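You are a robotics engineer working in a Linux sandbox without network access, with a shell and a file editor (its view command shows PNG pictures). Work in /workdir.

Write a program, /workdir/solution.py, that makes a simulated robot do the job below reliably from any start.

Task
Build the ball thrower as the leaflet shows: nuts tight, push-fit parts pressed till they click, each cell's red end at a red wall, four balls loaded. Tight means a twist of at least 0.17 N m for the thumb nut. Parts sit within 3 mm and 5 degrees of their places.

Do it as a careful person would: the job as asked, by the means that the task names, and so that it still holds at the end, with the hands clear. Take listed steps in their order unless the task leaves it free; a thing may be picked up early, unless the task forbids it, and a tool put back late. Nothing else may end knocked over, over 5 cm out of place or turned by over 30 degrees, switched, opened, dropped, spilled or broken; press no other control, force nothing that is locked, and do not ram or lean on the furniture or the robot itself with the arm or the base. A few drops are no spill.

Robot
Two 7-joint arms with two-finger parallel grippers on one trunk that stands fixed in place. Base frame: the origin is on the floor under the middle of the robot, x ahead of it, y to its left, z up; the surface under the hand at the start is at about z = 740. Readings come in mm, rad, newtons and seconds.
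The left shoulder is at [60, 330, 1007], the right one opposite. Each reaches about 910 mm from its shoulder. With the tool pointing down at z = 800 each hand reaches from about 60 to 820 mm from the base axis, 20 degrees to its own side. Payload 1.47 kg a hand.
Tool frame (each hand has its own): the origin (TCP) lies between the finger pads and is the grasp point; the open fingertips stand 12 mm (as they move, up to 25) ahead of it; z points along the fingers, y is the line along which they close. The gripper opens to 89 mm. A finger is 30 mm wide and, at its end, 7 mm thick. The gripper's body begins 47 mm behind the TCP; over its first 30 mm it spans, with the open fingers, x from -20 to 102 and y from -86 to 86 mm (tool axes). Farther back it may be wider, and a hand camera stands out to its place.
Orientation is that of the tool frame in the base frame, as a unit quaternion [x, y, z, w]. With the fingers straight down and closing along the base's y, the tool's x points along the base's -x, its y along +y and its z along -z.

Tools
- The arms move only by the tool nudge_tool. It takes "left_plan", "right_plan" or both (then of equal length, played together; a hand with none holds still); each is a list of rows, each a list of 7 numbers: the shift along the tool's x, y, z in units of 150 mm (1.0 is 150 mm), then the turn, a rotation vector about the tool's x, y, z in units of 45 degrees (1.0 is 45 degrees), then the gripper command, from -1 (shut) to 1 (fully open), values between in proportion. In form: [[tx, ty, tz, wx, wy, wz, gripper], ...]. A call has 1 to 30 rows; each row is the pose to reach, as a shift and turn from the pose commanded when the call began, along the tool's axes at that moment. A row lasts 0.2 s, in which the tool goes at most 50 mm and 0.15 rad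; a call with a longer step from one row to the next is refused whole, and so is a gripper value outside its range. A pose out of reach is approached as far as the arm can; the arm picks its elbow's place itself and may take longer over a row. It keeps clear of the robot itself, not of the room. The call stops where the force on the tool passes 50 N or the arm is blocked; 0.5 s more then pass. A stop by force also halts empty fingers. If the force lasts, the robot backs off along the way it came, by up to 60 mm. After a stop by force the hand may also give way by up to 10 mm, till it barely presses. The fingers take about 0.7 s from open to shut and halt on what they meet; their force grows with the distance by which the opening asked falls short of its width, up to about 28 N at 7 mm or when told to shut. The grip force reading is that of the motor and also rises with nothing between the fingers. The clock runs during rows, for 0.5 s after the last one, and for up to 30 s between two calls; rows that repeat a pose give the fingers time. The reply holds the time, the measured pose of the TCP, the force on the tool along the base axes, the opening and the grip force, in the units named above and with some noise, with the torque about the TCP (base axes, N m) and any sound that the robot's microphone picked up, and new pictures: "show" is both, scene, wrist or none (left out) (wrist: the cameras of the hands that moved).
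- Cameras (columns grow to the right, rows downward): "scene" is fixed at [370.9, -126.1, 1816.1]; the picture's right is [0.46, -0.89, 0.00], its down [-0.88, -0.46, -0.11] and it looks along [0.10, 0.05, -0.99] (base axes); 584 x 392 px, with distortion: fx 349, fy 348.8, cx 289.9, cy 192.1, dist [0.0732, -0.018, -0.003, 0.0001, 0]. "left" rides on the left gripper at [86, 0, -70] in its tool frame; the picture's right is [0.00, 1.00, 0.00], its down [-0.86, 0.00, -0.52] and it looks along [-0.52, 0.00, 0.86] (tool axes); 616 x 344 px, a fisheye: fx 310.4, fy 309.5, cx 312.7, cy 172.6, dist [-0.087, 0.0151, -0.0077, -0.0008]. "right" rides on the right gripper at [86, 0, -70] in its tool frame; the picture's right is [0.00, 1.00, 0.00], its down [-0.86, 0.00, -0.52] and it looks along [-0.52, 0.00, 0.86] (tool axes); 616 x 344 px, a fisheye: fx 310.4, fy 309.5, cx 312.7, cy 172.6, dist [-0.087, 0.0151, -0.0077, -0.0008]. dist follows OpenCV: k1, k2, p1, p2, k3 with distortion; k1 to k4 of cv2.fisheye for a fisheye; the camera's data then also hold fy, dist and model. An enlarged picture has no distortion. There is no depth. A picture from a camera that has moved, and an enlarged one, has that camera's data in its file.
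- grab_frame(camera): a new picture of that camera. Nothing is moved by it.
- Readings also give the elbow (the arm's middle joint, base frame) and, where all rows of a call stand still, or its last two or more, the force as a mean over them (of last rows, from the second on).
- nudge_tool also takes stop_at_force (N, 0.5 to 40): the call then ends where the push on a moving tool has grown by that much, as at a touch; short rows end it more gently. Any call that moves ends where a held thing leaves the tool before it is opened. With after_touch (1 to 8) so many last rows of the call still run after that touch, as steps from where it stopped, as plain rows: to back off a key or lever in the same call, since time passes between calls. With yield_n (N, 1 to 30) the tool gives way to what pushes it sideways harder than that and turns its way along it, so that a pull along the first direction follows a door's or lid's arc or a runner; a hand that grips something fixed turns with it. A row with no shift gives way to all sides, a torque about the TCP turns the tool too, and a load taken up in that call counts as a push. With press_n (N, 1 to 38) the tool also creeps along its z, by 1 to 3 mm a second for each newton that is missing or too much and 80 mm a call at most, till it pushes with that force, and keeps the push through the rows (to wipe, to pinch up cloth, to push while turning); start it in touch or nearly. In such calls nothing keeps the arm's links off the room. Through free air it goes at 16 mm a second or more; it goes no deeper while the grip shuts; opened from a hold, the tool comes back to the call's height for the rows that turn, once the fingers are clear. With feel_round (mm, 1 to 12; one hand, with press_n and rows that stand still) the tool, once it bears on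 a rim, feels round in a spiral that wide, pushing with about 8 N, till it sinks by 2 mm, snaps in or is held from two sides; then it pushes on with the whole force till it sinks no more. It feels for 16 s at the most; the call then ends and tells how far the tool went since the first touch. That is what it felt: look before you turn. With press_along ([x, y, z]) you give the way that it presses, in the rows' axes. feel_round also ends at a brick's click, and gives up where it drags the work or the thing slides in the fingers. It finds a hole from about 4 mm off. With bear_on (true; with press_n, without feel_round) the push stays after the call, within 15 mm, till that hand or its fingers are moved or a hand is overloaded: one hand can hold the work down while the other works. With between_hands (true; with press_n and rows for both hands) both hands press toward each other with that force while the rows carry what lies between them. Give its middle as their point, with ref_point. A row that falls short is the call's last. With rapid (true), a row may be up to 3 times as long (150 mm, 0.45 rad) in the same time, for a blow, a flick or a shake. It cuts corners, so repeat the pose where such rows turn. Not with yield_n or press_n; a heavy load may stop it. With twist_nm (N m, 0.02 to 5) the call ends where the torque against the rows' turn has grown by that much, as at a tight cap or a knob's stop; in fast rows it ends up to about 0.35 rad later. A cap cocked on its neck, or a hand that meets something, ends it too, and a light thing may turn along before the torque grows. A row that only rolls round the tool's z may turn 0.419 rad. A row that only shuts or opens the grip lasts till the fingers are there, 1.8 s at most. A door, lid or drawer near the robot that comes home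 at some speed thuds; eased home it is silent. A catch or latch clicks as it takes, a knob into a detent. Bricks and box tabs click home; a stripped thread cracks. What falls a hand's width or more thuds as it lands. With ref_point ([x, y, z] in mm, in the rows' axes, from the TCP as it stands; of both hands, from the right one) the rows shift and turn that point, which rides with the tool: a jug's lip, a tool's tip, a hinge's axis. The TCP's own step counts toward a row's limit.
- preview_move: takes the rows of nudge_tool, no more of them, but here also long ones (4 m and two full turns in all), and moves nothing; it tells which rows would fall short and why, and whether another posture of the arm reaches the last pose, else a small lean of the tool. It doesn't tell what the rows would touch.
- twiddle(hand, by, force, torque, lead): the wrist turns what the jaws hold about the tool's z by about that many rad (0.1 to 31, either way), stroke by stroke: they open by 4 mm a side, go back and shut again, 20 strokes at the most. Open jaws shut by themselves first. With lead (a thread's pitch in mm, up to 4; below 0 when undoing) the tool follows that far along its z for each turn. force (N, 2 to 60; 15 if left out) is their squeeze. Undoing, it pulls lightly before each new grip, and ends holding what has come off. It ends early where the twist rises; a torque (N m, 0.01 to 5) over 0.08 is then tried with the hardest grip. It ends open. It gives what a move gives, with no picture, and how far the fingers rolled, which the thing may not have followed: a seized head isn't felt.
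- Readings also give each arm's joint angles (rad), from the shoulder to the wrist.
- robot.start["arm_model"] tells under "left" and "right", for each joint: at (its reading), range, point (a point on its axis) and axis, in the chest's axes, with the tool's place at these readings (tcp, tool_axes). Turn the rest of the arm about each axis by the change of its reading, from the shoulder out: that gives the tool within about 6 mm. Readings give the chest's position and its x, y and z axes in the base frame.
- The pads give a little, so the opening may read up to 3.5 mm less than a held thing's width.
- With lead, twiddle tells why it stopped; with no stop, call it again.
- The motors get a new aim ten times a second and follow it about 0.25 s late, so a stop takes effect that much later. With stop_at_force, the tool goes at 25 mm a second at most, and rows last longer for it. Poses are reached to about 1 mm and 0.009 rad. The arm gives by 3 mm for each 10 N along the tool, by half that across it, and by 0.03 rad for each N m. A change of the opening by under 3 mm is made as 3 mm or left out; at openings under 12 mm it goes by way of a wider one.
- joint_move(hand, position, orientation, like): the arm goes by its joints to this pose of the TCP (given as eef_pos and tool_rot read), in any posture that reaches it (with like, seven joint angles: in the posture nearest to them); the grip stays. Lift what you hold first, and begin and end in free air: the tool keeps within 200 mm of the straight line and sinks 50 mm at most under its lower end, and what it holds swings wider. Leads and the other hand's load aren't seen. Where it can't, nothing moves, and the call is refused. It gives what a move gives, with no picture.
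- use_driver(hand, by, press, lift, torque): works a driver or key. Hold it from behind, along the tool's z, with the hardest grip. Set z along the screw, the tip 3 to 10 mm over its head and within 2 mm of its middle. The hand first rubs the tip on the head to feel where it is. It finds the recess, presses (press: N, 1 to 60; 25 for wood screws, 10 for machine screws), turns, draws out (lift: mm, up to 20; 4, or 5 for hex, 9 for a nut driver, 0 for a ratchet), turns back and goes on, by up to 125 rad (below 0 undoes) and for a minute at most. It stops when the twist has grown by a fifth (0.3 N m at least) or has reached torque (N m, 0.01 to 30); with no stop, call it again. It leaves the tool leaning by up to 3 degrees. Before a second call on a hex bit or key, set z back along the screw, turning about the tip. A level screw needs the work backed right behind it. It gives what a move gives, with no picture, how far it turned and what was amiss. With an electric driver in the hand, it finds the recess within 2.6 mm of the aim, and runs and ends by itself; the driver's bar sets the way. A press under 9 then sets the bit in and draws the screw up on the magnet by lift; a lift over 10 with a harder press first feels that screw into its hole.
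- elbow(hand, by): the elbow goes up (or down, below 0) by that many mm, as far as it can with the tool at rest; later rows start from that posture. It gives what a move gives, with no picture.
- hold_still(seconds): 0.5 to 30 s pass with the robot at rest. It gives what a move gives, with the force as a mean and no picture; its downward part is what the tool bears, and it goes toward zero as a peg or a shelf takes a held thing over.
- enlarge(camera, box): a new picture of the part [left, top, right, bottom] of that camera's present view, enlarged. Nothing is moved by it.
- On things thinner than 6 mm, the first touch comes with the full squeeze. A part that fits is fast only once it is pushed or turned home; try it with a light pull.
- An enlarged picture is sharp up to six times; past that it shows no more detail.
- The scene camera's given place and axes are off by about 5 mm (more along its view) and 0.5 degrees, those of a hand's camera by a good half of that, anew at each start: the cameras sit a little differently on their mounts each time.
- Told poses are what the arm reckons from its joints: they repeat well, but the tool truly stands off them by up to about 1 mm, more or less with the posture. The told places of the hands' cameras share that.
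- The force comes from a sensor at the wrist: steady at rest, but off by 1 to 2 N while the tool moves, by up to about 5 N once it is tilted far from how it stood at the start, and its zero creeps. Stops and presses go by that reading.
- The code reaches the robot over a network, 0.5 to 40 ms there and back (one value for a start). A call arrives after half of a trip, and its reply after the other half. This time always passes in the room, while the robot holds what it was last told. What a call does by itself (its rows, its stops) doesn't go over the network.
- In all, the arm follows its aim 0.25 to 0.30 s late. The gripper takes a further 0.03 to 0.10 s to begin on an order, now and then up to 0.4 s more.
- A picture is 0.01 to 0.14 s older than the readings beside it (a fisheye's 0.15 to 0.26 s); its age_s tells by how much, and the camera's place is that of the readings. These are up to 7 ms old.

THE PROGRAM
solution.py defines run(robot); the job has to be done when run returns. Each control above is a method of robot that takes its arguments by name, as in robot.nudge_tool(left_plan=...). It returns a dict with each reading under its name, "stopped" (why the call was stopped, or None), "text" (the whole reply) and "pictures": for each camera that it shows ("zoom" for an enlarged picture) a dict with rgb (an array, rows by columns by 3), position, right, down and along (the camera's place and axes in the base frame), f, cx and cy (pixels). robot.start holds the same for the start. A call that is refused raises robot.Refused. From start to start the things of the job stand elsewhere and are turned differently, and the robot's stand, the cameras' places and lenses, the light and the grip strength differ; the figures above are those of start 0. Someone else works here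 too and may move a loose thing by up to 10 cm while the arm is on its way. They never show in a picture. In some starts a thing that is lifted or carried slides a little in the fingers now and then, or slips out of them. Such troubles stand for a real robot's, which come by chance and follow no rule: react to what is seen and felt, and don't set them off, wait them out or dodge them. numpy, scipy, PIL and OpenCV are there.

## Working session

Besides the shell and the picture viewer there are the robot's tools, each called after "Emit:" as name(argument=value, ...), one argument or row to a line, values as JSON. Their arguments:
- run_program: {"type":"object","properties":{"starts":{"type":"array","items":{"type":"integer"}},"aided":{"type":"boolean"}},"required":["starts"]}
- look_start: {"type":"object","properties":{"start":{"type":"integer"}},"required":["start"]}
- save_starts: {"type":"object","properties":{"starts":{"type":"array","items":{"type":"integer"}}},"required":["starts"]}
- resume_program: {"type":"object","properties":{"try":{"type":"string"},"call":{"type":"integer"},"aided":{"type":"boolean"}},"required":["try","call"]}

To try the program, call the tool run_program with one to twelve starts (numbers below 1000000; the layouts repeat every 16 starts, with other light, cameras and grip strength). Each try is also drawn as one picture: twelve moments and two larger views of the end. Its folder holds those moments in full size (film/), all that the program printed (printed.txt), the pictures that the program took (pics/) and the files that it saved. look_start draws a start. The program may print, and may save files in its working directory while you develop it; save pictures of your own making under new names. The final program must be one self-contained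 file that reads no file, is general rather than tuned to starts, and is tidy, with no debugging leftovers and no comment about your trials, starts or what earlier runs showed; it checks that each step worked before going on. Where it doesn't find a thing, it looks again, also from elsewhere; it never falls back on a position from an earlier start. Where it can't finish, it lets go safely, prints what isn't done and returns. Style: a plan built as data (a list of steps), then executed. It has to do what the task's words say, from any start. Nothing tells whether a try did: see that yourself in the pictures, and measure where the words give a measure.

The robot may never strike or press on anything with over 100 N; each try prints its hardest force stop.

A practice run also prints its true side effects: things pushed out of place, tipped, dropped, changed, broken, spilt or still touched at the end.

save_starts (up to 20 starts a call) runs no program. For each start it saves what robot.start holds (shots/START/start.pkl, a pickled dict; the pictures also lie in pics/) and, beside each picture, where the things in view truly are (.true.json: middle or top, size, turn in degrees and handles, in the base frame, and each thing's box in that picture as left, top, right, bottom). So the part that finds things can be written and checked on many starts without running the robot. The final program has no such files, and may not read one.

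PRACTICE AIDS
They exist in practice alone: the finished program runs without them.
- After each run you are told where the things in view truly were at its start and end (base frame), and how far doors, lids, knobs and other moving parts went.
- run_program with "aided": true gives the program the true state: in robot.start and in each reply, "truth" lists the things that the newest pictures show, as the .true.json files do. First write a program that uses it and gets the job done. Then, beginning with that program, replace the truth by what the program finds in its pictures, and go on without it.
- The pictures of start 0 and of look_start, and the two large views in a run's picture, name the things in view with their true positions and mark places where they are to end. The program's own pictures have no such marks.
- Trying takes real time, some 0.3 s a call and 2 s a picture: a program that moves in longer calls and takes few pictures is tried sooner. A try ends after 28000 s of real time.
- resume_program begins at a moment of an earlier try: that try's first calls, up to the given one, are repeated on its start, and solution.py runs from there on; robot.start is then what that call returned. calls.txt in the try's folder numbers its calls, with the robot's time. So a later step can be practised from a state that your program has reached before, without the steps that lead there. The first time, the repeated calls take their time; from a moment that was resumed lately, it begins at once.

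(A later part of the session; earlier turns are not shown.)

```bash
cd /workdir; for s in 48 96; do echo "#### $s"; grep -v "^===\|joint_move\|real\|lying\|above" runs/019_start$s/log.txt | sed 's/nudge_tool//; s/pos \[[^]]*\]//; s/(right hand)//; s/(left hand)//' | cut -c1-250; done
```

```text
#### 48
cwd /workdir/runs/019_start48 V 1
True [-0.56 -2.83  4.  ]
True [ 1.66 -0.22  4.78]
cell right cost 3.9493000450620546 lean 0.00011459665254114654
   [10.5]  {'stop_at_force': 6}  F [ 0.1  0.2 -0.1] M [-0.02  0.02  0.01] w 32.6 g 0.1 | 
 width 18.2 F [0.2 0.2 0. ] held [ 0.38  0.   19.44] t 11.6
  b base [-1.03 -0.03  0.29  0.05 -0.17  0.04] 0.52 held moved [-2.08 -0.11  2.24] 0.46 | part-seat [ 3.15  0.13 23.93] [ 0.42 -1.65 -0.  ] w 18.2
   [19.4]  {'stop_at_force': 3}  F [-0.1  0.  -0.3] M [ 0.   -0.01  0.02] w 18.2 g 27.7 | 
  tilted in: off [-3.12 -0.29  0.21 -0.01  0.3  -0.06]
   [22.0]  {'stop_at_force': 2}  F [ 0.  -1.  -0.2] M [0.07 0.   0.01] w 18.2 g 27.3 | stopped in row 10 : touch
  slid to 0.24996951876215984 sgn -1
   [24.2]  {'stop_at_force': 4}  F [ 0.2 -1.1  0.1] M [ 0.04 -0.05 -0.01] w 18.2 g 26.9 | 
  levelled: off [ 0.33 -1.02 11.8  -0.03 -0.19  0.1 ]
   [25.4]  {'stop_at_force': 4}  F [-0.2 -1.3  0.9] M [ 0.02 -0.06 -0.01] w 18.2 g 27.2 | stopped in row 3 : touch
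  after touch: off [ 0.67  0.67 10.8  -0.11 -0.27  0.1 ]
   [28.3]  {'press_n': 22, 'feel_round': 2}  F [ 0.6 -0.4 -0.3] M [-0.01  0.02  0.02] w 18.2 g 26.9 | the right tool went since the first touch: [-0.9, 0.1, -13.2] / heard: snap / stopped in row 8 : it sank and bears again, or is held from two sides;
  after feel: off [ 1.05 -0.14 -3.1  -0.09 -1.08 -0.06]
   [29.8]  {'press_n': 1}  F [-0.7 -0.6  2.3] M [-0.05  0.    0.  ] w 18.2 g 26.9 | 
  relaxed: off [ 1.05 -0.14 -3.1  -0.09 -1.08  0.1 ] SNAPPED
  c base [-1.29 -0.49 -0.    0.04 -0.19  0.08] 0.43 held moved [-0.73 -0.45 -0.03] 0.58 | part-seat [ 2.46 -0.05 -2.74] [-0.43 -2.32  0.  ] w 18.2
  final base [-1.11 -0.43 -0.08  0.02 -0.23  0.08] 0.55 part-seat [-0.4   0.22 -0.01] [-0.14  0.06 -0.  ] 0.89
cell right cost 3.860968404777105 lean 0.00011459665254114654
   [40.1]  {'stop_at_force': 6}  F [0.1 0.  0. ] M [0.01 0.02 0.02] w 32.0 g 0.0 | 
 width 18.2 F [ 0.3 -0.3 -0.2] held [ 0.16  0.   18.41] t 41.1
  b base [-0.31  0.18  0.61  0.33 -0.19  0.01] 0.45 held moved [-2.05 -0.47  1.91] 0.5 | part-seat [ 1.59 -1.39 21.63] [-0.13 -1.65  0.  ] w 18.2
   [48.3]  {'stop_at_force': 3}  F [-0.3  0.5 -0.4] M [-0.08 -0.05  0.  ] w 18.2 g 27.0 | 
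  tilted in: off [ 2.59 -0.66  1.44  0.07  0.15 -0.13]
   [51.6]  {'stop_at_force': 2}  F [-0.4  0.1  0. ] M [-0.02 -0.05  0.  ] w 18.2 g 26.9 | 
  slid to 3.339355294883404 sgn 1
   [53.8]  {'stop_at_force': 4}  F [0.6 1.8 0.4] M [0.01 0.01 0.02] w 18.2 g 27.0 | 
  levelled: off [ 3.29  0.4  12.57 -0.11 -0.11  0.03]
   [54.9]  {'stop_at_force': 4}  F [ 0.   0.1 -0.6] M [-0.01  0.    0.01] w 18.2 g 27.3 | stopped in row 3 : touch
  after touch: off [ 3.19  0.31 11.97  0.05 -0.11  0.03]
   [61.3]  {'press_n': 22, 'feel_round': 2}  F [-0.1  0.6  1.3] M [-0.04  0.04  0.03] w 17.9 g 26.4 | the right tool went since the first touch: [-0.2, 0.3, -6.3] / heard: snap / stopped in row 8 : it sank and bears again, or is held from two sides; 
  after feel: off [ 2.38  0.13 -3.43 -0.42 -0.93  0.27]
   [62.9]  {'press_n': 1}  F [ 0.  -0.2  0.4] M [-0.04  0.03  0.01] w 17.9 g 26.8 | 
  relaxed: off [ 2.38  0.13 -3.43 -0.42 -0.93  0.27] SNAPPED
  c base [ 0.2   0.03  0.05  0.2  -0.22 -0.17] 0.44 held moved [-0.62 -0.24  0.23] 0.57 | part-seat [ 2.64 -0.15 -2.92] [ 0.24 -2.24  0.  ] w 17.9
  final base [ 0.66 -0.08 -0.2   0.16 -0.26 -0.17] 0.52 part-seat [-0.29  0.16 -0.24] [ 0.52  0.02 -0.  ] 0.86
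control board right cost 4.60247449201729 lean 0.00011459665254114654
   [73.4]  {'stop_at_force': 6}  F [-0.4 -0.5  0.3] M [ 0.07 -0.05  0.02] w 44.2 g 0.0 | 
 width 30.1 F [ 0.1 -0.3  0.2] held [-0.11  0.   31.46] t 74.3
  b base [-0.45  0.72 -0.89  0.06 -0.   -0.39] 0.84 held moved [ 0.58 -0.69  0.53] 0.47 | part-seat [ 0.23 -0.67 14.35] [-0.27  1.45 -0.34] w 30.1
   [80.5]  {'stop_at_force': 4}  F [ 0.  -0.6  0. ] M [0.06 0.   0.01] w 30.1 g 26.6 | stopped in row 5 : touch
  after touch: off [ 0.45 -0.13  5.15 -0.12  0.06  0.01]
   [85.5]  {'press_n': 22, 'feel_round': 2}  F [ 0.4 -0.2  0.3] M [0.1  0.03 0.  ] w 30.1 g 26.9 | the right tool went since the first touch: [-0.8, -0.8, -5.0] / heard: snap / stopped in row 8 : it sank and bears again, or is held from two sides; th
  after feel: off [ 1.43 -0.55  0.05  0.02  0.88 -0.31]
   [87.0]  {'press_n': 1}  F [-0.6 -0.8  2.3] M [0.09 0.02 0.01] w 30.1 g 26.8 | 
  relaxed: off [ 1.43 -0.55  0.05  0.02  0.88 -0.31] SNAPPED
  c base [ 0.4  -0.4  -0.79  0.22  0.21  0.17] 0.77 held moved [-0.68  0.08  0.47] 0.47 | part-seat [ 1.09 -0.09 -0.32] [-0.18  0.46 -0.22] w 30.1
  final base [-0.14 -0.3  -0.54  0.16 -0.12 -0.01] 0.93 part-seat [-0.48  0.05  1.29] [-0.29  1.68 -0.11] 0.47
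knob right cost 3.9477001437369803 lean 0.00011459665254114654
   [100.4]  {'stop_at_force': 6}  F [ 0.1 -0.4  0. ] M [0.06 0.01 0.  ] w 32.6 g 0.2 | 
 width 18.2 F [ 0.  -0.4  0. ] held [-0.51  0.   29.4 ] t 101.3
  b base [ 0.02  0.23 -0.84  0.16 -0.13 -0.  ] 0.87 held moved [-0.2  -0.56  0.12] 0.58 | part-seat [ 0.68 -0.83 21.  ] [-0.45 -0.24 -0.  ] w 18.2
   [107.4]  {'stop_at_force': 4}  F [ 0.  -0.7 -0.1] M [0.05 0.01 0.02] w 18.2 g 27.2 | stopped in row 6 : touch
  after touch: off [-0.47 -0.03  9.6  -0.12 -0.    0.  ]
   [110.2]  {'press_n': 22, 'feel_round': 2}  F [ 0.5 -0.5  0.9] M [0.08 0.   0.02] w 18.2 g 26.7 | the right tool went since the first touch: [-0.9, -0.3, -9.9] / heard: snap / stopped in row 8 : it sank and bears again, or is held from two sides; t
  after feel: off [-0.09 -0.74 -0.5  -0.12 -0.   -0.16]
   [111.8]  {'press_n': 1}  F [-0.6 -1.   2.3] M [0.07 0.02 0.03] w 18.2 g 26.5 | 
  relaxed: off [-0.09 -0.74 -0.5  -0.12 -0.   -0.16] SNAPPED
  c base [-0.16 -0.29 -0.94  0.13 -0.21 -0.16] 0.86 held moved [ 0.06 -0.19 -0.76] 0.6 | part-seat [-0.02 -0.13  0.26] [-0.37 -0.4   0.  ] w 18.2
  final base [ 0.13  0.04 -0.6   0.19 -0.07 -0.13] 0.9 part-seat [ 0.05  0.02 -0.15] [-0.07 -0.13  0.  ] 0.59
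servo right cost 3.370434648234253 lean 0.00011459665254114654
   [120.2]  {'stop_at_force': 6}  F [-0.5 -0.4 -0.3] M [ 0.05 -0.08  0.02] w 27.5 g 0.1 | 
 width 12.2 F [ 0.  -0.6  0.1] held [-1.88  0.   42.02] t 121.3
  b base [-0.38  0.14  0.2   0.3   0.1   0.04] 0.41 held moved [-0.65 -0.34  0.95] 0.41 | part-seat [ 1.25  0.35 15.32] [-0.94 -0.83 -0.79] w 12.2
   [127.7]  {'stop_at_force': 4}  F [ 0.1 -1.   0. ] M [0.06 0.04 0.01] w 12.2 g 26.5 | stopped in row 5 : touch
  after touch: off [ 0.34 -0.18  7.88  0.2  -0.1  -0.17]
   [130.8]  {'press_n': 22, 'feel_round': 2}  F [ 0.5 -0.8  0.3] M [ 0.08 -0.01  0.01] w 12.2 g 27.1 | the right tool went since the first touch: [-0.5, -0.4, -7.6] / heard: snap / stopped in row 8 : it sank and bears again, or is held from two sides
  after feel: off [ 0.43 -0.68  0.38  0.29 -0.83  0.48]
   [132.3]  {'press_n': 1}  F [-0.3 -0.9  2.5] M [0.05 0.03 0.01] w 12.2 g 26.8 | 
  relaxed: off [ 0.43 -0.68  0.38  0.29 -0.83  0.48] SNAPPED
  c base [-0.51 -0.42  0.52  0.16  0.16 -0.07] 0.44 held moved [-0.1  -0.59 -0.33] 0.5 | part-seat [ 1.11 -1.05  0.58] [-0.96 -0.95 -0.48] w 12.2
  final base [ 0.03 -0.12  0.28  0.49  0.14 -0.11] 0.4 part-seat [-0.41 -0.34  1.41] [-0.18  0.13  0.02] 0.6
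feeder left cost 4.198807703396211 lean 0.00011459665254114654
   [144.8]  {'stop_at_force': 6}  F [0.  0.  0.4] M [ 0.    0.01 -0.01] w 67.8 g 0.0 | 
 width 54.1 F [ 0.  -0.2  0.2] held [  0.6    0.   102.81] t 146.3
  b base [ 0.89  0.19 -0.11  0.06 -0.16 -0.  ] 0.49 held moved [ 0.12 -0.53 -0.22] 0.59 | part-seat [-1.22  0.3  18.31] [0.06 0.03 0.02] w 54.1
   [153.2]  {'stop_at_force': 4}  F [ 0.3 -0.4  0.5] M [0.04 0.03 0.  ] w 54.1 g 26.0 | stopped in row 8 : touch
  after touch: off [ 0.27 -0.15  1.81  0.06 -0.03 -0.02]
   [170.3]  {'press_n': 22, 'feel_round': 2}  F [ 2.  -1.8  7.4] M [-0.05 -0.03  0.07] w 54.1 g 27.5 | the left tool went since the first touch: [-1.0, 0.5, -0.4]
  after feel: off [ 0.15 -0.95  1.21  0.7   0.46  0.79]
   [187.1]  {'press_n': 22, 'feel_round': 2}  F [ 3.5 -1.6  6.6] M [-0.08 -0.14  0.06] w 54.1 g 26.3 | the left tool went since the first touch: [-0.8, 0.5, -0.1]
  after feel: off [-0.37 -1.74  1.21  0.78  0.55  0.14]
   [188.6]  {'press_n': 1}  F [ 4.5 -1.1  1.1] M [-0.08 -0.31  0.06] w 54.1 g 26.8 | 
  relaxed: off [-1.68 -2.21  1.61  0.86  0.63 -0.18] NO SNAP
  c base [ 0.87 -0.65 -0.05 -0.03 -0.09 -0.1 ] 0.46 held moved [ 0.53  0.28 -0.76] 0.59 | part-seat [-0.04 -0.14  2.34] [ 0.99 -1.02  0.11] w 54.1
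  final base [ 1.19 -0.43  0.08 -0.04 -0.26 -0.03] 0.38 part-seat [-0.1  -0.28  1.84] [ 0.15  0.13 -0.15] 0.65
tube left cost 5.130289255540749 lean 0.00011459665254114654
   [197.8]  {'stop_at_force': 6}  F [-0.1 -0.1  0.1] M [ 0.01 -0.01  0.02] w 72.0 g 0.1 | 
 width 57.6 F [-0.2 -0.1  0.1] held [ -0.85   0.   124.58] t 199.3
  b base [ 0.35 -1.06  0.57 -0.41 -0.14 -0.03] 0.54 held moved [-0.36  0.26  0.01] 0.69 | part-seat [-1.07 -0.15 18.38] [ 0.01 -0.4  -0.  ] w 57.6
   [206.4]  {'stop_at_force': 4}  F [ 0.  -0.1  0.5] M [0.02 0.04 0.01] w 57.6 g 26.3 | stopped in row 9 : touch
  after touch: off [ 0.34 -0.2   3.08 -0.01 -0.4   0.  ]
   [223.5]  {'press_n': 22, 'feel_round': 2}  F [0.1 0.6 7.2] M [0.09 0.   0.03] w 57.6 g 26.6 | the left tool went since the first touch: [-1.1, -0.4, -0.2]
  after feel: off [ 0.93 -0.91  2.68  0.49 -0.5   0.84]
   [240.3]  {'press_n': 22, 'feel_round': 2}  F [ 0.1 -0.8  7.2] M [-0.13 -0.03  0.01] w 57.6 g 27.0 | the left tool went since the first touch: [-0.4, 1.5, -0.2]
  after feel: off [-0.28 -1.28  2.48  0.71 -0.44  0.84]
   [241.8]  {'press_n': 1}  F [ 0.4 -0.8  0.9] M [-0.04 -0.02 -0.01] w 57.6 g 26.8 | 
  relaxed: off [-1.7  -1.95  3.28  0.51 -0.14 -0.14] NO SNAP
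  c base [ 0.28 -0.91  0.44 -0.48 -0.12 -0.09] 0.55 held moved [-0.1   1.12 -0.26] 0.68 | part-seat [-1.86 -1.93  3.66] [-0.01 -0.23 -0.  ] w 57.6
  final base [ 0.38 -0.78  0.4  -0.31 -0.17 -0.07] 0.52 part-seat [-0.75 -0.67  3.19] [-0.11 -0.21 -0.  ] 0.75
ball left cost 6.107610023865846 lean 0.00011459665254114654
   [256.8]  {'stop_at_force': 6}  F [-0.4 -0.1  0.4] M [ 0.   -0.03  0.  ] w 54.1 g 0.1 | 
 width 33.3 F [0.  0.1 0.1] held [ 0.04  0.   19.17] t 258.1
  b base [ 0.59  0.07  0.81 -0.18 -0.19 -0.01] 0.57 held moved [-0.16  0.61  0.61] 0.28 | part-seat [-0.31 -1.08  7.92] [ 0.1  -0.27 -0.  ] w 32.6
ball left cost 6.318710706327964 lean 0.00011459665254114654
   [276.3]  {'stop_at_force': 6}  F [-0.2 -0.1  0.3] M [ 0.02 -0.02  0.  ] w 54.4 g 0.2 | 
 width 33.3 F [-0.1 -0.1  0.1] held [ 0.07  0.   18.83] t 278.0
  b base [ 0.02  0.07  0.61 -0.25 -0.3  -0.01] 0.56 held moved [-0.98  0.48  0.47] 0.29 | part-seat [0.97 1.16 8.02] [ 0.31 -0.08  0.  ] w 33.3
#### 96
cwd /workdir/runs/019_start96 V 4
True [ 1.18  0.26 -0.39]
True [ 0.69 -1.65  2.18]
cell right cost 3.9497384328184957 lean 0.00011459665254114654
   [10.9]  {'stop_at_force': 6}  F [-0.3  0.1  0.1] M [-0.04 -0.04  0.01] w 32.8 g 0.1 | 
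 width 18.0 F [0.  0.3 0. ] held [-0.18  0.   18.87] t 11.8
  b base [ 0.1   0.95 -0.63  0.14  0.05  0.01] 0.49 held moved [-1.8   0.36  1.61] 0.52 | part-seat [ 1.71 -0.38 24.05] [ 0.07 -1.82  0.  ] w 18.4
   [19.5]  {'stop_at_force': 3}  F [ 0.3 -0.2 -0.7] M [ 0.02  0.03 -0.01] w 18.4 g 27.9 | 
  tilted in: off [-3.63  0.22  1.26  0.12 -0.28 -0.01]
   [21.7]  {'stop_at_force': 2}  F [ 0.4 -0.7 -0.2] M [-0.03  0.    0.  ] w 18.0 g 28.4 | stopped in row 9 : touch
  slid to -0.8601618338665961 sgn -1
   [23.7]  {'stop_at_force': 4}  F [ 0.3 -0.6 -0.8] M [ 0.08  0.04 -0.01] w 18.0 g 28.1 | 
  levelled: off [ 0.89 -0.13 11.29  0.05  0.21 -0.09]
   [24.9]  {'stop_at_force': 4}  F [-0.1 -1.2  0.5] M [ 0.06 -0.04 -0.01] w 18.0 g 27.7 | stopped in row 3 : touch
  after touch: off [ 1.08 -0.23 10.89  0.05  0.21  0.07]
   [30.0]  {'press_n': 22, 'feel_round': 2}  F [-0.3 -0.5  1. ] M [-0.16  0.04 -0.01] w 18.0 g 28.1 | the right tool went since the first touch: [-0.4, 0.3, -6.5] / heard: snap / stopped in row 8 : it sank and bears again, or is held from two sides; 
  after feel: off [ 1.2   0.26 -2.81 -0.67 -0.86  0.06]
   [31.6]  {'press_n': 1}  F [ 0.1 -0.3  0.4] M [-0.05  0.04  0.02] w 18.0 g 28.2 | 
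  relaxed: off [ 1.2   0.26 -2.81 -0.67 -0.86  0.06] SNAPPED
  c base [ 0.06  0.61 -0.91  0.17  0.05  0.04] 0.41 held moved [-1.27 -0.97  0.07] 0.52 | part-seat [ 2.82 -0.09 -2.6 ] [ 0.28 -1.02  0.  ] w 18.0
  final base [-0.32  0.07 -0.65  0.15  0.04  0.05] 0.55 part-seat [ 0.08  0.18 -0.08] [0.33 1.12 0.  ] 0.82
cell right cost 3.861034804289207 lean 0.00011459665254114654
   [42.0]  {'stop_at_force': 6}  F [0. 0. 0.] M [0.   0.01 0.01] w 32.8 g 0.1 | 
 width 18.4 F [0. 0. 0.] held [ 0.61  0.   19.21] t 43.2
  b base [ 0.49  0.93 -0.52  0.59 -0.02 -0.03] 0.46 held moved [-2.05 -0.28  1.71] 0.52 | part-seat [ 1.48 -1.61 23.06] [-0.44 -1.52  0.  ] w 18.4
   [50.4]  {'stop_at_force': 3}  F [ 0.1 -0.3 -0.3] M [0.02 0.01 0.01] w 18.4 g 27.7 | 
  tilted in: off [ 2.75  0.11  1.03 -0.11 -0.22  0.28]
   [53.8]  {'stop_at_force': 2}  F [ 0.3 -0.1 -1.1] M [0.02 0.04 0.01] w 18.4 g 27.8 | 
  slid to 3.827583676657008 sgn 1
   [56.0]  {'stop_at_force': 4}  F [0.4 2.4 1.3] M [ 0.02 -0.03  0.02] w 18.4 g 27.5 | 
  levelled: off [ 2.48  0.09 12.01  0.39  0.03 -0.27]
   [57.3]  {'stop_at_force': 4}  F [-0.6  2.5 -0.9] M [ 0.05  0.04 -0.01] w 18.4 g 28.2 | stopped in row 4 : touch
  after touch: off [ 2.55 -0.91  7.71  0.47  0.11 -0.27]
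   [61.0]  {'press_n': 22, 'feel_round': 2}  F [-0.8  1.7  0.7] M [-0.09  0.02  0.06] w 18.4 g 28.0 | the right tool went since the first touch: [-0.2, 0.3, -6.3] / heard: snap / stopped in row 8 : it sank and bears again, or is held from two sides; 
  after feel: off [ 2.28  0.3  -3.19 -0.41 -0.95  0.04]
   [62.6]  {'press_n': 1}  F [-0.4 -0.1  0.6] M [-0.13  0.03  0.03] w 18.4 g 27.6 | 
  relaxed: off [ 2.18  0.3  -3.19 -0.41 -0.95  0.04] SNAPPED
  c base [ 0.92  0.77 -0.99  0.29 -0.01 -0.24] 0.45 held moved [-0.95 -0.17  0.63] 0.54 | part-seat [ 2.84  0.   -3.07] [-0.3  -2.22  0.  ] w 18.4
  final base [ 0.92  0.9  -0.86  0.3  -0.05 -0.25] 0.52 part-seat [-0.41  0.25 -0.01] [-0.    0.26 -0.  ] 0.83
control board right cost 4.605355090089221 lean 0.00011459665254114654
   [73.2]  {'stop_at_force': 6}  F [ 0.2  0.  -0.5] M [0.   0.03 0.  ] w 44.0 g 0.1 | 
 width 30.0 F [-0.3  0.  -0.3] held [-0.41  0.   31.23] t 74.1
  b base [ 0.38 -0.17 -0.85  0.24  0.13  0.07] 0.87 held moved [ 0.09 -0.11  1.17] 0.46 | part-seat [-0.62  0.41 13.85] [-0.58  1.24  0.41] w 30.0
   [80.2]  {'stop_at_force': 4}  F [0.1 0.  0.1] M [-0.02  0.01  0.  ] w 30.0 g 27.9 | stopped in row 5 : touch
  after touch: off [-0.4   0.59  4.77  0.11 -0.07  0.23]
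   [83.2]  {'press_n': 22, 'feel_round': 2}  F [1.  0.2 0.2] M [ 0.04 -0.05  0.03] w 30.0 g 27.9 | the right tool went since the first touch: [-1.5, -1.5, -5.4] / heard: snap / stopped in row 8 : it sank and bears again, or is held from two sides; th
  after feel: off [ 1.37 -0.66 -0.73  0.25  0.91 -0.42]
   [84.7]  {'press_n': 1}  F [-0.7 -0.4  2.4] M [0.04 0.   0.02] w 30.0 g 28.1 | 
  relaxed: off [ 1.37 -0.66 -0.73  0.17  0.99 -0.42] SNAPPED
  c base [ 1.45 -0.38 -1.97  0.17  0.1  -0.04] 0.69 held moved [ 0.48 -0.06  0.2 ] 0.47 | part-seat [-0.81 -0.49  0.19] [0.04 3.85 0.38] w 30.0
  final base [ 0.1  -0.42 -1.12  0.25  0.11 -0.01] 0.9 part-seat [ 0.52 -0.12 -0.16] [-0.01 -0.    0.64] 0.45
knob right cost 3.7586386703819885 lean 0.00011459665254114654
   [97.0]  {'stop_at_force': 6}  F [ 0.3  0.1 -0.3] M [-0.02  0.04  0.  ] w 32.8 g 0.1 | 
 width 18.8 F [ 0.1 -0.4 -0.2] held [-0.22  0.   30.17] t 97.9
  b base [-0.04 -0.12 -0.99  0.31  0.1   0.02] 0.9 held moved [-0.34 -0.1   0.31] 0.5 | part-seat [ 0.75 -0.9  20.86] [-0.62 -0.71 -0.  ] w 18.8
   [104.1]  {'stop_at_force': 4}  F [ 0.5 -0.3 -0.1] M [0.02 0.1  0.  ] w 18.8 g 27.7 | stopped in row 6 : touch
  after touch: off [-0.05  0.84  9.75  0.21  0.02  0.  ]
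   [107.2]  {'press_n': 22, 'feel_round': 2}  F [ 1.2 -0.3  0.3] M [0.03 0.03 0.01] w 18.8 g 28.4 | the right tool went since the first touch: [-1.2, -0.4, -10.4] / heard: snap / stopped in row 8 : it sank and bears again, or is held from two sides; 
  after feel: off [ 0.62 -0.18 -0.75 -0.03  0.1   0.  ]
   [108.7]  {'press_n': 1}  F [-0.2 -0.7  2.3] M [0.03 0.06 0.01] w 18.8 g 28.2 | 
  relaxed: off [ 0.62 -0.18 -0.75 -0.03  0.1   0.  ] SNAPPED
  c base [ 0.09 -0.2  -1.35  0.25  0.03 -0.11] 0.89 held moved [ 0.54 -0.07 -0.76] 0.51 | part-seat [-0.13  0.    0.31] [-0.4  -0.37 -0.  ] w 18.8
  final base [ 0.25 -0.22 -0.9   0.32  0.09 -0.08] 0.9 part-seat [-0.02 -0.17  0.04] [-1.05 -0.26 -0.  ] 0.55
servo right cost 3.3710005357402713 lean 0.00011459665254114654
   [117.2]  {'stop_at_force': 6}  F [0.2 0.1 0.4] M [-0.01  0.04  0.  ] w 27.6 g 0.0 | 
 width 12.0 F [ 0.3 -0.1  0.2] held [-2.67  0.   42.68] t 118.3
  b base [ 0.09 -0.95 -1.19 -0.21 -0.01 -0.28] 0.4 held moved [-2.02 -0.29  1.49] 0.49 | part-seat [ 1.3   0.85 18.53] [-0.36 -0.54  0.46] w 12.0
   [124.8]  {'stop_at_force': 4}  F [ 0.2 -0.2  0.1] M [0.   0.05 0.  ] w 12.0 g 27.7 | stopped in row 4 : touch
  after touch: off [-0.34  0.19  9.29  0.12  0.02  0.03]
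   [128.5]  {'press_n': 22, 'feel_round': 2}  F [ 1.2 -0.3 -0.3] M [0.06 0.13 0.  ] w 12.0 g 28.3 | the right tool went since the first touch: [-0.7, -0.9, -7.7] / heard: snap / stopped in row 8 : it sank and bears again, or is held from two sides; t
  after feel: off [ 0.54 -0.33  1.69  0.21 -0.54  0.03]
   [130.0]  {'press_n': 1}  F [ 0.3 -0.7  0. ] M [-0.01  0.14  0.  ] w 12.0 g 27.6 | 
  relaxed: off [ 0.54 -0.43  1.69  0.29 -0.46  0.03] SNAPPED
  c base [-0.52 -0.35 -0.17  0.24  0.37 -0.22] 0.42 held moved [-0.76 -0.39  0.45] 0.52 | part-seat [ 2.05 -1.32 -0.21] [-1.32 -1.14 -0.36] w 12.0
  final base [-0.36 -0.35  2.13 -0.09 -0.17 -0.17] 0.39 part-seat [-0.59 -0.57 -0.02] [ 0.33  0.62 -0.01] 0.6
feeder left cost 4.202800662212679 lean 0.00011459665254114654
   [143.1]  {'stop_at_force': 6}  F [-0.2  0.   0. ] M [ 0.02 -0.01  0.  ] w 68.0 g 0.0 | 
 width 54.0 F [0.  0.3 0. ] held [  0.09   0.   102.61] t 144.7
  b base [-1.88 -0.48 -1.21 -0.05  0.32 -0.2 ] 0.47 held moved [0.41 0.9  0.4 ] 0.55 | part-seat [ 1.97  0.46 20.03] [-0.1  -0.49  0.68] w 54.0
   [151.1]  {'stop_at_force': 4}  F [-0.2  0.2 -0.7] M [-0.02 -0.01  0.  ] w 54.0 g 27.9 | stopped in row 5 : touch
  after touch: off [ 0.28 -0.14  8.61  0.07  0.01  0.29]
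   [168.6]  {'press_n': 22, 'feel_round': 2}  F [ 0.7 -0.5  7. ] M [-0.11 -0.04  0.  ] w 54.0 g 27.1 | the left tool went since the first touch: [-0.8, 0.6, -0.4]
  after feel: off [ 0.17 -0.53  1.41  0.3   0.74  0.12]
   [185.4]  {'press_n': 22, 'feel_round': 2}  F [2.7 0.9 6.6] M [ 0.   -0.18  0.07] w 54.0 g 27.7 | the left tool went since the first touch: [-0.6, -0.6, -0.1]
  after feel: off [ 1.06 -1.05  1.01  0.55  0.5   0.77]
   [187.0]  {'press_n': 1}  F [ 4.3 -0.8 -0.2] M [-0.11 -0.35 -0.02] w 54.0 g 27.6 | 
  relaxed: off [ 0.26 -1.24  1.51  0.47  0.41  0.12] NO SNAP
  c base [-2.08 -0.28 -1.2  -0.13  0.78 -0.08] 0.4 held moved [-1.19 -0.35 -0.83] 0.57 | part-seat [-0.15 -0.29  2.33] [ 0.69 -0.2  -0.08] w 54.0
  final base [-1.82 -0.26 -0.61 -0.13  0.2  -0.13] 0.37 part-seat [-0.26 -0.24  1.61] [ 0.23  0.18 -0.15] 0.62
tube left cost 5.132000744773033 lean 0.00011459665254114654
   [197.2]  {'stop_at_force': 6}  F [-0.1  0.1  0. ] M [-0.02 -0.02  0.  ] w 72.0 g 0.0 | 
 width 57.6 F [0.2 0.  2.3] held [ -0.45   0.   124.82] t 198.7
  b base [ 0.19  0.82 -0.28 -0.16  0.03 -0.07] 0.51 held moved [ 0.07  0.29 -0.21] 0.63 | part-seat [-1.17 -1.39 18.38] [-0.38 -0.27  0.  ] w 57.6
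   [205.9]  {'stop_at_force': 4}  F [-0.1  0.4  0.6] M [-0.03  0.01 -0.01] w 57.6 g 27.9 | stopped in row 9 : touch
  after touch: off [ 0.38  0.71  3.18 -0.08  0.08  0.11]
   [223.1]  {'press_n': 22, 'feel_round': 2}  F [0.  0.6 6.4] M [ 0.01 -0.02  0.  ] w 57.6 g 27.8 | the left tool went since the first touch: [-1.2, -1.3, -0.3]
  after feel: off [ 1.96 -0.62  2.68  0.23 -0.19  0.36]
   [239.8]  {'press_n': 22, 'feel_round': 2}  F [ 0.1 -0.3  7.2] M [-0.08  0.02  0.  ] w 57.6 g 27.9 | the left tool went since the first touch: [-0.2, 1.8, -0.2]
  after feel: off [ 0.16 -0.79  2.58  0.72  0.18  0.95]
   [241.4]  {'press_n': 1}  F [ 0.4 -0.9  2. ] M [-0.18 -0.04 -0.01] w 57.6 g 28.0 | 
  relaxed: off [-1.56 -1.56  3.08  0.28  0.06  0.  ] NO SNAP
  c base [-0.25  0.11  0.04 -0.12  0.12 -0.01] 0.5 held moved [-0.03  1.12 -0.73] 0.67 | part-seat [-1.69 -1.12  3.48] [ 0.22 -0.09  0.  ] w 57.6
  final base [ 0.14  0.77 -0.2  -0.26 -0.01 -0.06] 0.5 part-seat [-0.44 -0.91  3.02] [-0.01 -0.52 -0.  ] 0.77
ball left cost 5.943465982131228 lean 0.00011459665254114654
   [256.4]  {'stop_at_force': 6}  F [0.  0.2 0.1] M [-0.02  0.   -0.01] w 54.0 g 0.0 | 
 width 32.4 F [0.2 0.2 0.1] held [ 0.21  0.   19.12] t 257.3
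  b base [-0.34  0.56 -0.25  0.11  0.1  -0.07] 0.57 held moved [-0.91  0.46  1.01] 0.26 | part-seat [-0.81 -0.59  8.21] [ 0.04 -0.03 -0.  ] w 31.6
ball left cost 6.154582022446802 lean 0.00011459665254114654
   [275.5]  {'stop_at_force': 6}  F [0.1 0.4 0.2] M [-0.05  0.03 -0.01] w 54.0 g 0.1 | 
 width 33.2 F [0.2 0.2 0.3] held [-0.08  0.   18.57] t 277.2
  b base [-0.02  0.21 -0.28  0.01  0.12 -0.03] 0.54 held moved [-0.92 -0.58  0.83] 0.24 | part-seat [-0.72  0.67  7.29] [ 0.12 -0.05 -0.  ] w 33.2
```

```bash
cd /workdir && for s in 32 80; do echo "#### $s"; grep -v "^===\|joint_move\|real\|lying\|above\|  c base\|stop_at_force\|'press_n': 1}\| width\|after press" runs/019_start$s/log.txt | sed 's/nudge_tool//; s/(right hand)//; s/(left hand)//; s/, .yield_n.: 1.5//; s/w [0-9.]* g [0-9.]* |//' | cut -c1-170; done
```

```text
#### 32
cwd /workdir/runs/019_start32 V 0
True [3.4  2.43 2.38]
True [ 0.63 -0.83 -1.53]
cell right cost 3.948510149630084 lean 0.00011459665254114654
  b base [-0.21  1.1   0.03 -0.13  0.09 -0.29] 0.48 held moved [-2.64  1.05  1.65] 0.51 | part-seat [ 2.83 -1.8  23.96] [-0.68 -1.73  0.  ] w 18.0
  tilted in: off [-2.98  0.72 -0.06  0.03  0.21  0.15]
  slid to -0.9171741630662034 sgn -1
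  levelled: off [ 1.08 -0.25 12.29 -0.09  0.46 -0.44]
  after touch: off [ 1.29  0.04 10.39  0.07  0.3  -0.44]
   [26.3]  {'press_n': 7} pos [528.4  31.6 800.7] F [-1.  -1.1  5.2] M [ 0.    0.02 -0.01]  
   [28.2]  {'press_n': 12} pos [527.9  31.3 796.2] F [-1.7 -1.4  9.1] M [-0.06  0.02  0.  ]  heard: snap
  relaxed: off [ 2.28 -0.39 -1.91 -0.    0.05 -0.52] SNAPPED
  final base [-0.32  0.49 -0.69 -0.17  0.06 -0.14] 0.54 part-seat [-0.43  0.04  1.41] [ 0.01  2.16 -0.  ] 0.85
cell right cost 3.8622565665319453 lean 0.00011459665254114654
  b base [-0.03  0.61  0.44  0.48 -0.06 -0.1 ] 0.44 held moved [-1.83  0.76  1.24] 0.51 | part-seat [ 1.41  0.42 23.15] [ 0.09 -1.29  0.  ] w 18.4
  tilted in: off [2.07 0.   0.34 0.03 0.1  0.09]
  slid to 2.9197315113313533 sgn 1
  levelled: off [ 2.21 -0.4  12.02  0.23 -0.23 -0.39]
  after touch: off [ 1.81 -0.29  4.62  0.15  0.01  0.09]
   [57.4]  {'press_n': 7} pos [568.1  31.6 801.1] F [-2.  -0.1  6.5] M [-0.06  0.    0.01]  
   [59.3]  {'press_n': 12} pos [567.8  31.7 796.4] F [-2.  -0.1  9.9] M [-0.11  0.05  0.  ]  heard: snap
  relaxed: off [ 2.41 -0.41 -2.08 -0.26  0.09 -0.08] SNAPPED
  final base [ 0.72 -0.38 -0.04  0.07  0.   -0.19] 0.54 part-seat [-0.39  0.12  0.72] [ 0.05  1.6  -0.  ] 0.84
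control board right cost 4.602258239386298 lean 0.00011459665254114654
  b base [ 0.03  0.68 -0.55 -0.06  0.12  0.09] 0.82 held moved [0.3  0.58 0.11] 0.48 | part-seat [-0.34  0.13 15.48] [ 0.34 -0.74 -0.56] w 30.0
  after touch: off [-0.43  0.04  5.57 -0.19 -0.09  0.23]
   [80.2]  {'press_n': 7} pos [ 555.2 -124.1  803. ] F [0.8 0.4 5.5] M [ 0.14  0.   -0.01]  
   [82.1]  {'press_n': 12} pos [ 555.2 -124.2  803. ] F [-0.1 -0.2 11.7] M [ 0.05  0.   -0.04]  
   [84.0]  {'press_n': 15} pos [ 555.1 -124.3  802.9] F [-0.4  0.4 14.4] M [ 0.05  0.02 -0.07]  
   [86.0]  {'press_n': 18} pos [ 555.1 -124.3  802.9] F [-1.  -1.1 17.9] M [ 0.08  0.08 -0.07]  
   [87.9]  {'press_n': 21} pos [ 555.1 -124.3  802.8] F [-1.3 -0.6 20.8] M [ 0.09  0.14 -0.13]  
   [89.8]  {'press_n': 24} pos [ 555.  -124.4  802.7] F [-0.6 -0.7 23.3] M [ 0.1   0.15 -0.14]  
  relaxed: off [ 1.37 -4.2   6.07 -0.11  0.32  0.39] NO SNAP
  final base [ 0.43 -0.05 -0.27 -0.03  0.15 -0.33] 0.76 part-seat [ 0.71  1.19 -2.09] [1.9  0.92 2.11] 0.29
knob right cost 3.4914892704088203 lean 0.00011459665254114654
  b base [-0.17  0.3  -0.67 -0.26 -0.37 -0.24] 0.56 held moved [-0.06  0.97 -0.84] 0.59 | part-seat [ 0.05  0.1  21.1 ] [ 1.02 -0.59  0.  ] w 18.4
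  after touch: off [-0.22  0.63 11.89  0.05  0.21 -0.  ]
   [110.3]  {'press_n': 7} pos [ 554.5 -135.   824.5] F [-0.6 -1.   6.7] M [0.02 0.03 0.01]  
   [112.2]  {'press_n': 12} pos [ 554.5 -135.   824.5] F [-2.4 -1.2 13.1] M [0.   0.12 0.01]  
   [114.2]  {'press_n': 15} pos [ 554.5 -135.   824.4] F [-0.6 -0.8 13.6] M [0.01 0.1  0.02]  
   [116.1]  {'press_n': 18} pos [ 554.8 -135.1  824.1] F [-1.4 -0.8 17.9] M [-0.01  0.14  0.01]  
   [118.0]  {'press_n': 21} pos [ 555.6 -136.3  821.4] F [ 0.6 -1.6 20. ] M [-0.03  0.12  0.02]  
   [119.9]  {'press_n': 24} pos [ 556.8 -137.7  819.1] F [ 1.1 -0.8 22.6] M [0.04 0.15 0.01]  
  relaxed: off [ 3.91 -3.44  6.19  0.09  0.32 -0.01] NO SNAP
  final base [-0.05  0.3  -0.51 -0.29 -0.3  -0.21] 0.62 part-seat [-0.92 -0.31  6.3 ] [ 0.53  1.64 -0.  ] 0.11
servo right cost 3.3727735181247898 lean 0.00011459665254114654
  b base [-0.43  0.01  0.12  0.74  0.14  0.21] 0.42 held moved [-1.14  1.35  1.07] 0.44 | part-seat [ 1.52  2.32 15.47] [-0.04 -0.25  0.14] w 12.0
  after touch: off [ 0.54  0.06  7.18 -0.29  0.07  0.27]
   [139.0]  {'press_n': 7} pos [573.7 -44.  842.2] F [-0.7 -1.3  7.1] M [-0.03  0.06  0.04]  
   [140.9]  {'press_n': 12} pos [573.1 -44.1 835. ] F [-1.8 -1.3 12.9] M [-0.21  0.12 -0.02]  heard: snap
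  relaxed: off [ 1.62 -1.06 -0.32 -0.45 -0.09  0.27] SNAPPED
  final base [ 0.49 -1.58  1.48  0.47  0.39  0.05] 0.45 part-seat [-1.17 -0.24  0.37] [-0.62  0.26 -0.75] 0.61
feeder left cost 4.201013721052511 lean 0.00011459665254114654
  b base [-0.49 -0.87 -0.05  0.1   0.05  0.38] 0.46 held moved [-0.21  0.14  0.13] 0.59 | part-seat [ 0.62  1.84 17.18] [ 0.45 -0.2  -0.34] w 54.0
  after touch: off [ 0.54  0.3   2.38 -0.28 -0.37 -0.15]
   [164.8]  {'press_n': 7} pos [517.9 -48.9 871.4] F [-0.8  1.2  7.5] M [ 0.07  0.07 -0.02]  
   [166.7]  {'press_n': 12} pos [517.8 -48.9 871.4] F [-1.2  1.4 11.4] M [ 0.11  0.09 -0.03]  
   [168.6]  {'press_n': 15} pos [517.7 -48.9 871.3] F [-1.7  1.7 15.1] M [ 0.09  0.12 -0.04]  
   [170.5]  {'press_n': 18} pos [517.9 -48.8 870.7] F [-0.3  0.1 16.6] M [-0.02 -0.02  0.01]  
   [172.4]  {'press_n': 21} pos [517.4 -48.3 865.2] F [-2.1  1.9 17.3] M [ 0.03 -0.01  0.01]  heard: snap
  relaxed: off [-0.68 -1.48 -3.92 -0.36  0.03  0.01] SNAPPED
  final base [-1.48 -2.1   0.24  0.05 -0.08  0.33] 0.36 part-seat [-0.07  0.02  0.5 ] [ 0.2   0.14 -0.1 ] 0.61
tube left cost 5.140001496987592 lean 0.00011459665254114654
  b base [ 0.59 -0.35  0.65 -0.13 -0.13 -0.13] 0.51 held moved [-0.15 -0.42 -0.45] 0.67 | part-seat [ 0.66  0.31 18.56] [-0.06 -0.32  0.  ] w 57.6
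  after touch: off [ 0.06 -0.09  2.36 -0.34 -0.19 -0.  ]
   [194.2]  {'press_n': 7} pos [515.8 -47.7 982.4] F [0. 0. 6.] M [ 0.05 -0.02  0.01]  
   [196.1]  {'press_n': 12} pos [515.6 -47.8 982.3] F [-0.2  0.4 11.3] M [ 0.06 -0.03  0.  ]  
   [198.0]  {'press_n': 15} pos [516.  -48.2 982.2] F [-0.5  0.3 14.4] M [-0.03  0.01  0.01]  
   [199.9]  {'press_n': 18} pos [516.5 -48.9 981.6] F [-0.1  0.5 16.9] M [ 0.   -0.02  0.  ]  
   [201.8]  {'press_n': 21} pos [516.2 -48.1 978.7] F [-1.2  2.1 19.4] M [-0.01 -0.03 -0.01]  heard: snap
  relaxed: off [-0.15 -0.88 -1.34  0.24 -0.14 -0.  ] SNAPPED
  final base [ 0.51 -0.01  0.84  0.04 -0.13 -0.19] 0.51 part-seat [-0.09  0.26  0.83] [ 0.   -0.19  0.  ] 0.71
ball left cost 4.771324353871895 lean 0.00011459665254114654
  b base [ 0.   -0.22  0.89  0.03 -0.09  0.05] 0.53 held moved [-3.19  0.6  -2.74] 0.25 | part-seat [-1.47  2.8  10.4 ] [ 0.49 -0.02 -0.  ] w 31.6
ball left cost 4.982368294145405 lean 0.00011459665254114654
  b base [ 0.55  0.33  1.42  0.11 -0.11  0.07] 0.51 held moved [-0.83 -0.39  1.94] 0.25 | part-seat [-0.98  1.05  6.1 ] [0.06 0.08 0.  ] w 33.2
#### 80
cwd /workdir/runs/019_start80 V 3
True [2.86 0.55 1.62]
True [-3.28 -0.6  -1.3 ]
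cell right cost 3.9485598591529194 lean 0.00011459665254114654
  b base [-0.78  1.21  0.15  0.06  0.01  0.03] 0.49 held moved [-2.02 -0.17  2.43] 0.57 | part-seat [ 2.8  -2.84 23.67] [-0.05 -1.66  0.  ] w 18.5
  tilted in: off [-2.94 -0.25 -0.14  0.11  0.04  0.03]
  slid to -0.19343444294407053 sgn -1
  levelled: off [ 1.18  0.57 12.62 -0.02 -0.2   0.03]
  after touch: off [ 1.16  0.07  4.02 -0.1  -0.28 -0.05]
   [26.7]  {'press_n': 7} pos [528.7  31.8 802. ] F [-0.1 -0.6  5.1] M [-0.01 -0.04 -0.01]  
   [28.6]  {'press_n': 12} pos [528.4  31.7 797. ] F [-0.4 -0.5  8.9] M [-0.03  0.    0.  ]  heard: snap
  relaxed: off [ 1.64 -0.75 -1.78 -0.35 -0.04 -0.05] SNAPPED
  final base [-1.1   0.73  0.29  0.06 -0.03  0.11] 0.54 part-seat [-0.21 -0.03  0.77] [-0.07  1.68 -0.  ] 0.86
cell right cost 3.862810691615416 lean 0.00011459665254114654
  b base [ 0.12  0.42  0.73  0.45 -0.08 -0.03] 0.45 held moved [-1.88 -0.3   1.83] 0.52 | part-seat [ 2.83  1.7  23.46] [ 0.7  -1.48 -0.  ] w 18.5
  tilted in: off [ 3.07 -0.41  1.29  0.04  0.07 -0.13]
  slid to 3.571826706473513 sgn 1
  levelled: off [ 3.33  0.31 12.53  0.06 -0.1  -0.02]
  after touch: off [ 2.42  0.03  3.03  0.05  0.07 -0.02]
   [58.7]  {'press_n': 7} pos [568.5  32.5 801.1] F [-2.3 -0.5  7.4] M [0.01 0.01 0.01]  
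   [60.7]  {'press_n': 12} pos [568.   32.7 796.5] F [-2.   0.   9.5] M [-0.06  0.01  0.  ]  heard: snap
  relaxed: off [ 2.6  -0.57 -2.47 -0.19 -0.02 -0.03] SNAPPED
  final base [ 0.66  0.18  0.17  0.19 -0.09 -0.14] 0.57 part-seat [-0.29  0.1   0.79] [-0.59  1.84 -0.  ] 0.84
control board right cost 4.6055759829733525 lean 0.00011459665254114654
  b base [ 0.61 -0.32 -0.14  0.11  0.1   0.16] 0.87 held moved [-0.31  0.16  0.88] 0.48 | part-seat [-0.65 -0.05 13.94] [ 0.22  1.96 -0.12] w 30.0
  after touch: off [-0.3   0.73  4.97 -0.18  0.02  0.13]
   [81.9]  {'press_n': 7} pos [ 555.2 -122.5  802.4] F [-1.4 -1.2  6.4] M [0.07 0.1  0.04]  
   [83.9]  {'press_n': 12} pos [ 555.1 -123.   802.2] F [-0.2 -0.6  9.9] M [0.17 0.07 0.  ]  
   [85.8]  {'press_n': 15} pos [ 555.1 -123.1  802.1] F [-0.9 -0.7 14.4] M [0.26 0.18 0.02]  
   [87.8]  {'press_n': 18} pos [ 555.  -123.2  801.9] F [-1.  -0.1 17.4] M [0.2  0.23 0.  ]  
   [89.7]  {'press_n': 21} pos [ 554.6 -123.3  801.3] F [-0.8 -0.2 21.6] M [ 0.09  0.14 -0.04]  
   [91.7]  {'press_n': 24} pos [ 554.5 -123.4  801.2] F [-0.4  0.3 22.8] M [ 0.08  0.09 -0.01]  
  relaxed: off [ 2.66 -4.06  0.47 -0.11  0.75  0.13] NO SNAP
  final base [ 1.8  -2.89 -0.61  0.21 -0.06 -0.87] 0.9 part-seat [ 0.63 -0.51  0.89] [-0.97  0.15  0.03] 0.48
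knob right cost 3.9353722685749837 lean 0.00011459665254114654
  b base [-0.32 -0.13 -0.16  0.22 -0.   -0.02] 0.86 held moved [ 0.74 -0.06 -0.59] 0.65 | part-seat [-0.47  1.21 21.76] [-0.27 -0.61 -0.  ] w 18.5
  after touch: off [ 0.52  1.25 11.07  0.18  0.12  0.  ]
   [115.4]  {'press_n': 7} pos [ 550.1 -137.2  819.1] F [-0.1  0.2  0.1] M [-0.02 -0.04 -0.02]  
   [117.3]  {'press_n': 12} pos [ 550.9 -137.1  815.5] F [-1.7 -0.2 10.9] M [ 0.03 -0.02 -0.01]  
   [119.3]  {'press_n': 15} pos [ 550.4 -137.   813.5] F [-1.7 -1.4 14. ] M [0.06 0.03 0.07]  heard: snap, snap
  relaxed: off [ 1.28 -1.66 -0.23 -0.22  0.2   0.  ] SNAPPED
  final base [ 0.54 -0.98 -0.22  0.19 -0.02 -0.47] 0.9 part-seat [-0.04 -0.01  0.04] [ 0.14  0.03 -0.  ] 0.53
servo right cost 3.3641993733261715 lean 0.00011459665254114654
  b base [ 0.05 -0.32  0.05 -0.15  0.06 -0.57] 0.4 held moved [-1.1   0.24  1.27] 0.49 | part-seat [ 0.65  0.46 16.12] [ 0.02 -0.67  1.1 ] w 12.0
  after touch: off [-0.03  0.81  8.57  0.06  0.06 -0.13]
   [138.5]  {'press_n': 7} pos [571.3 -47.2 838.2] F [0.8 0.3 0.2] M [-0.01 -0.06  0.  ]  
   [140.5]  {'press_n': 12} pos [571.3 -46.4 836.5] F [-0.3  0.2 11. ] M [-0.07 -0.11 -0.01]  
   [142.4]  {'press_n': 15} pos [571.3 -46.4 836.4] F [-0.8  0.  14.9] M [-0.08 -0.05 -0.01]  
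   [144.4]  {'press_n': 18} pos [571.  -46.5 835.5] F [ 0.3  0.  16.8] M [-0.19 -0.09  0.05]  heard: snap
  relaxed: off [ 1.96 -2.5   0.87 -0.43 -0.42  0.11] SNAPPED
  final base [ 1.2  -1.72  0.17  0.92 -0.02 -0.46] 0.48 part-seat [-0.41 -0.39  1.46] [-1.04  0.67 -0.36] 0.61
feeder left cost 4.190843223466809 lean 0.00011459665254114654
  b base [ 0.61 -1.42 -0.82 -0.05 -0.17 -0.25] 0.46 held moved [-0.01  0.26  0.12] 0.61 | part-seat [-0.79  0.65 18.24] [-0.2   0.06  0.36] w 54.0
  after touch: off [ 0.67  0.53  9.34 -0.28  0.02 -0.04]
   [168.6]  {'press_n': 7} pos [514.  -51.4 870.1] F [-0.9  0.7  5.8] M [-0.03  0.09  0.03]  
   [170.5]  {'press_n': 12} pos [514.  -51.4 870. ] F [-0.5  0.7 10.5] M [-0.05  0.04 -0.01]  
   [172.5]  {'press_n': 15} pos [513.9 -51.3 869.9] F [-0.2  0.3 14. ] M [-0.03  0.01 -0.01]  
   [174.4]  {'press_n': 18} pos [513.8 -51.7 869.3] F [-0.2  0.6 18. ] M [0.   0.07 0.  ]  
   [176.4]  {'press_n': 21} pos [514.5 -52.1 866.9] F [-0.7  0.2 18.9] M [-0.03  0.13 -0.01]  
   [178.3]  {'press_n': 24} pos [513.4 -51.1 857.1] F [-0.8  0.9 18.6] M [0.   0.08 0.  ]  heard: snap
  relaxed: off [ -0.73  -1.77 -10.96  -0.12   0.02  -0.2 ] SNAPPED
  final base [-0.86 -2.88 -0.59  0.13 -0.06 -0.36] 0.41 part-seat [0.16 0.2  0.98] [ 0.03 -0.1  -0.05] 0.61
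tube left cost 5.115674552343082 lean 0.00011459665254114654
  b base [ 0.46 -1.07  0.5  -0.47 -0.19 -0.02] 0.55 held moved [-0.31  0.79 -0.35] 0.68 | part-seat [-0.54 -0.78 18.13] [-0.03 -0.66 -0.  ] w 57.7
  after touch: off [ 0.44  0.3   2.14 -0.37 -0.05  0.  ]
   [200.4]  {'press_n': 7} pos [512.9 -49.7 982.1] F [-0.8  0.8  7.6] M [0.09 0.08 0.  ]  
   [202.3]  {'press_n': 12} pos [513.1 -49.8 981.9] F [-1.3  1.3 12.3] M [0.23 0.11 0.  ]  
   [204.3]  {'press_n': 15} pos [512.9 -49.5 981.8] F [-1.   0.5 14.9] M [0.14 0.13 0.01]  
   [206.2]  {'press_n': 18} pos [513.3 -49.9 981.2] F [-0.2  0.1 17.4] M [-0.01  0.07  0.  ]  
   [208.2]  {'press_n': 21} pos [512.4 -49.5 978.7] F [-2.9  2.1 19. ] M [0.   0.04 0.01]  heard: snap
  relaxed: off [-0.15 -0.91 -1.46  0.6   0.32  0.12] SNAPPED
  final base [ 0.38 -0.93  0.36 -0.47 -0.3  -0.05] 0.52 part-seat [ 0.24 -0.19  0.72] [-0.   -0.51  0.  ] 0.74
ball left cost 4.756918533715429 lean 0.00011459665254114654
  b base [ 0.25 -0.24 -0.03 -0.32 -0.19 -0.02] 0.57 held moved [-0.16 -0.72  1.52] 0.23 | part-seat [1.58 0.35 6.53] [ 0.13 -0.25 -0.  ] w 32.5
ball left cost 4.9679876648090895 lean 0.00011459665254114654
  b base [ 0.42 -0.09  0.11 -0.29 -0.14  0.  ] 0.6 held moved [-0.64  0.37  1.98] 0.23 | part-seat [-0.82 -0.08  7.77] [-0.25 -0.27 -0.  ] w 33.3
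```

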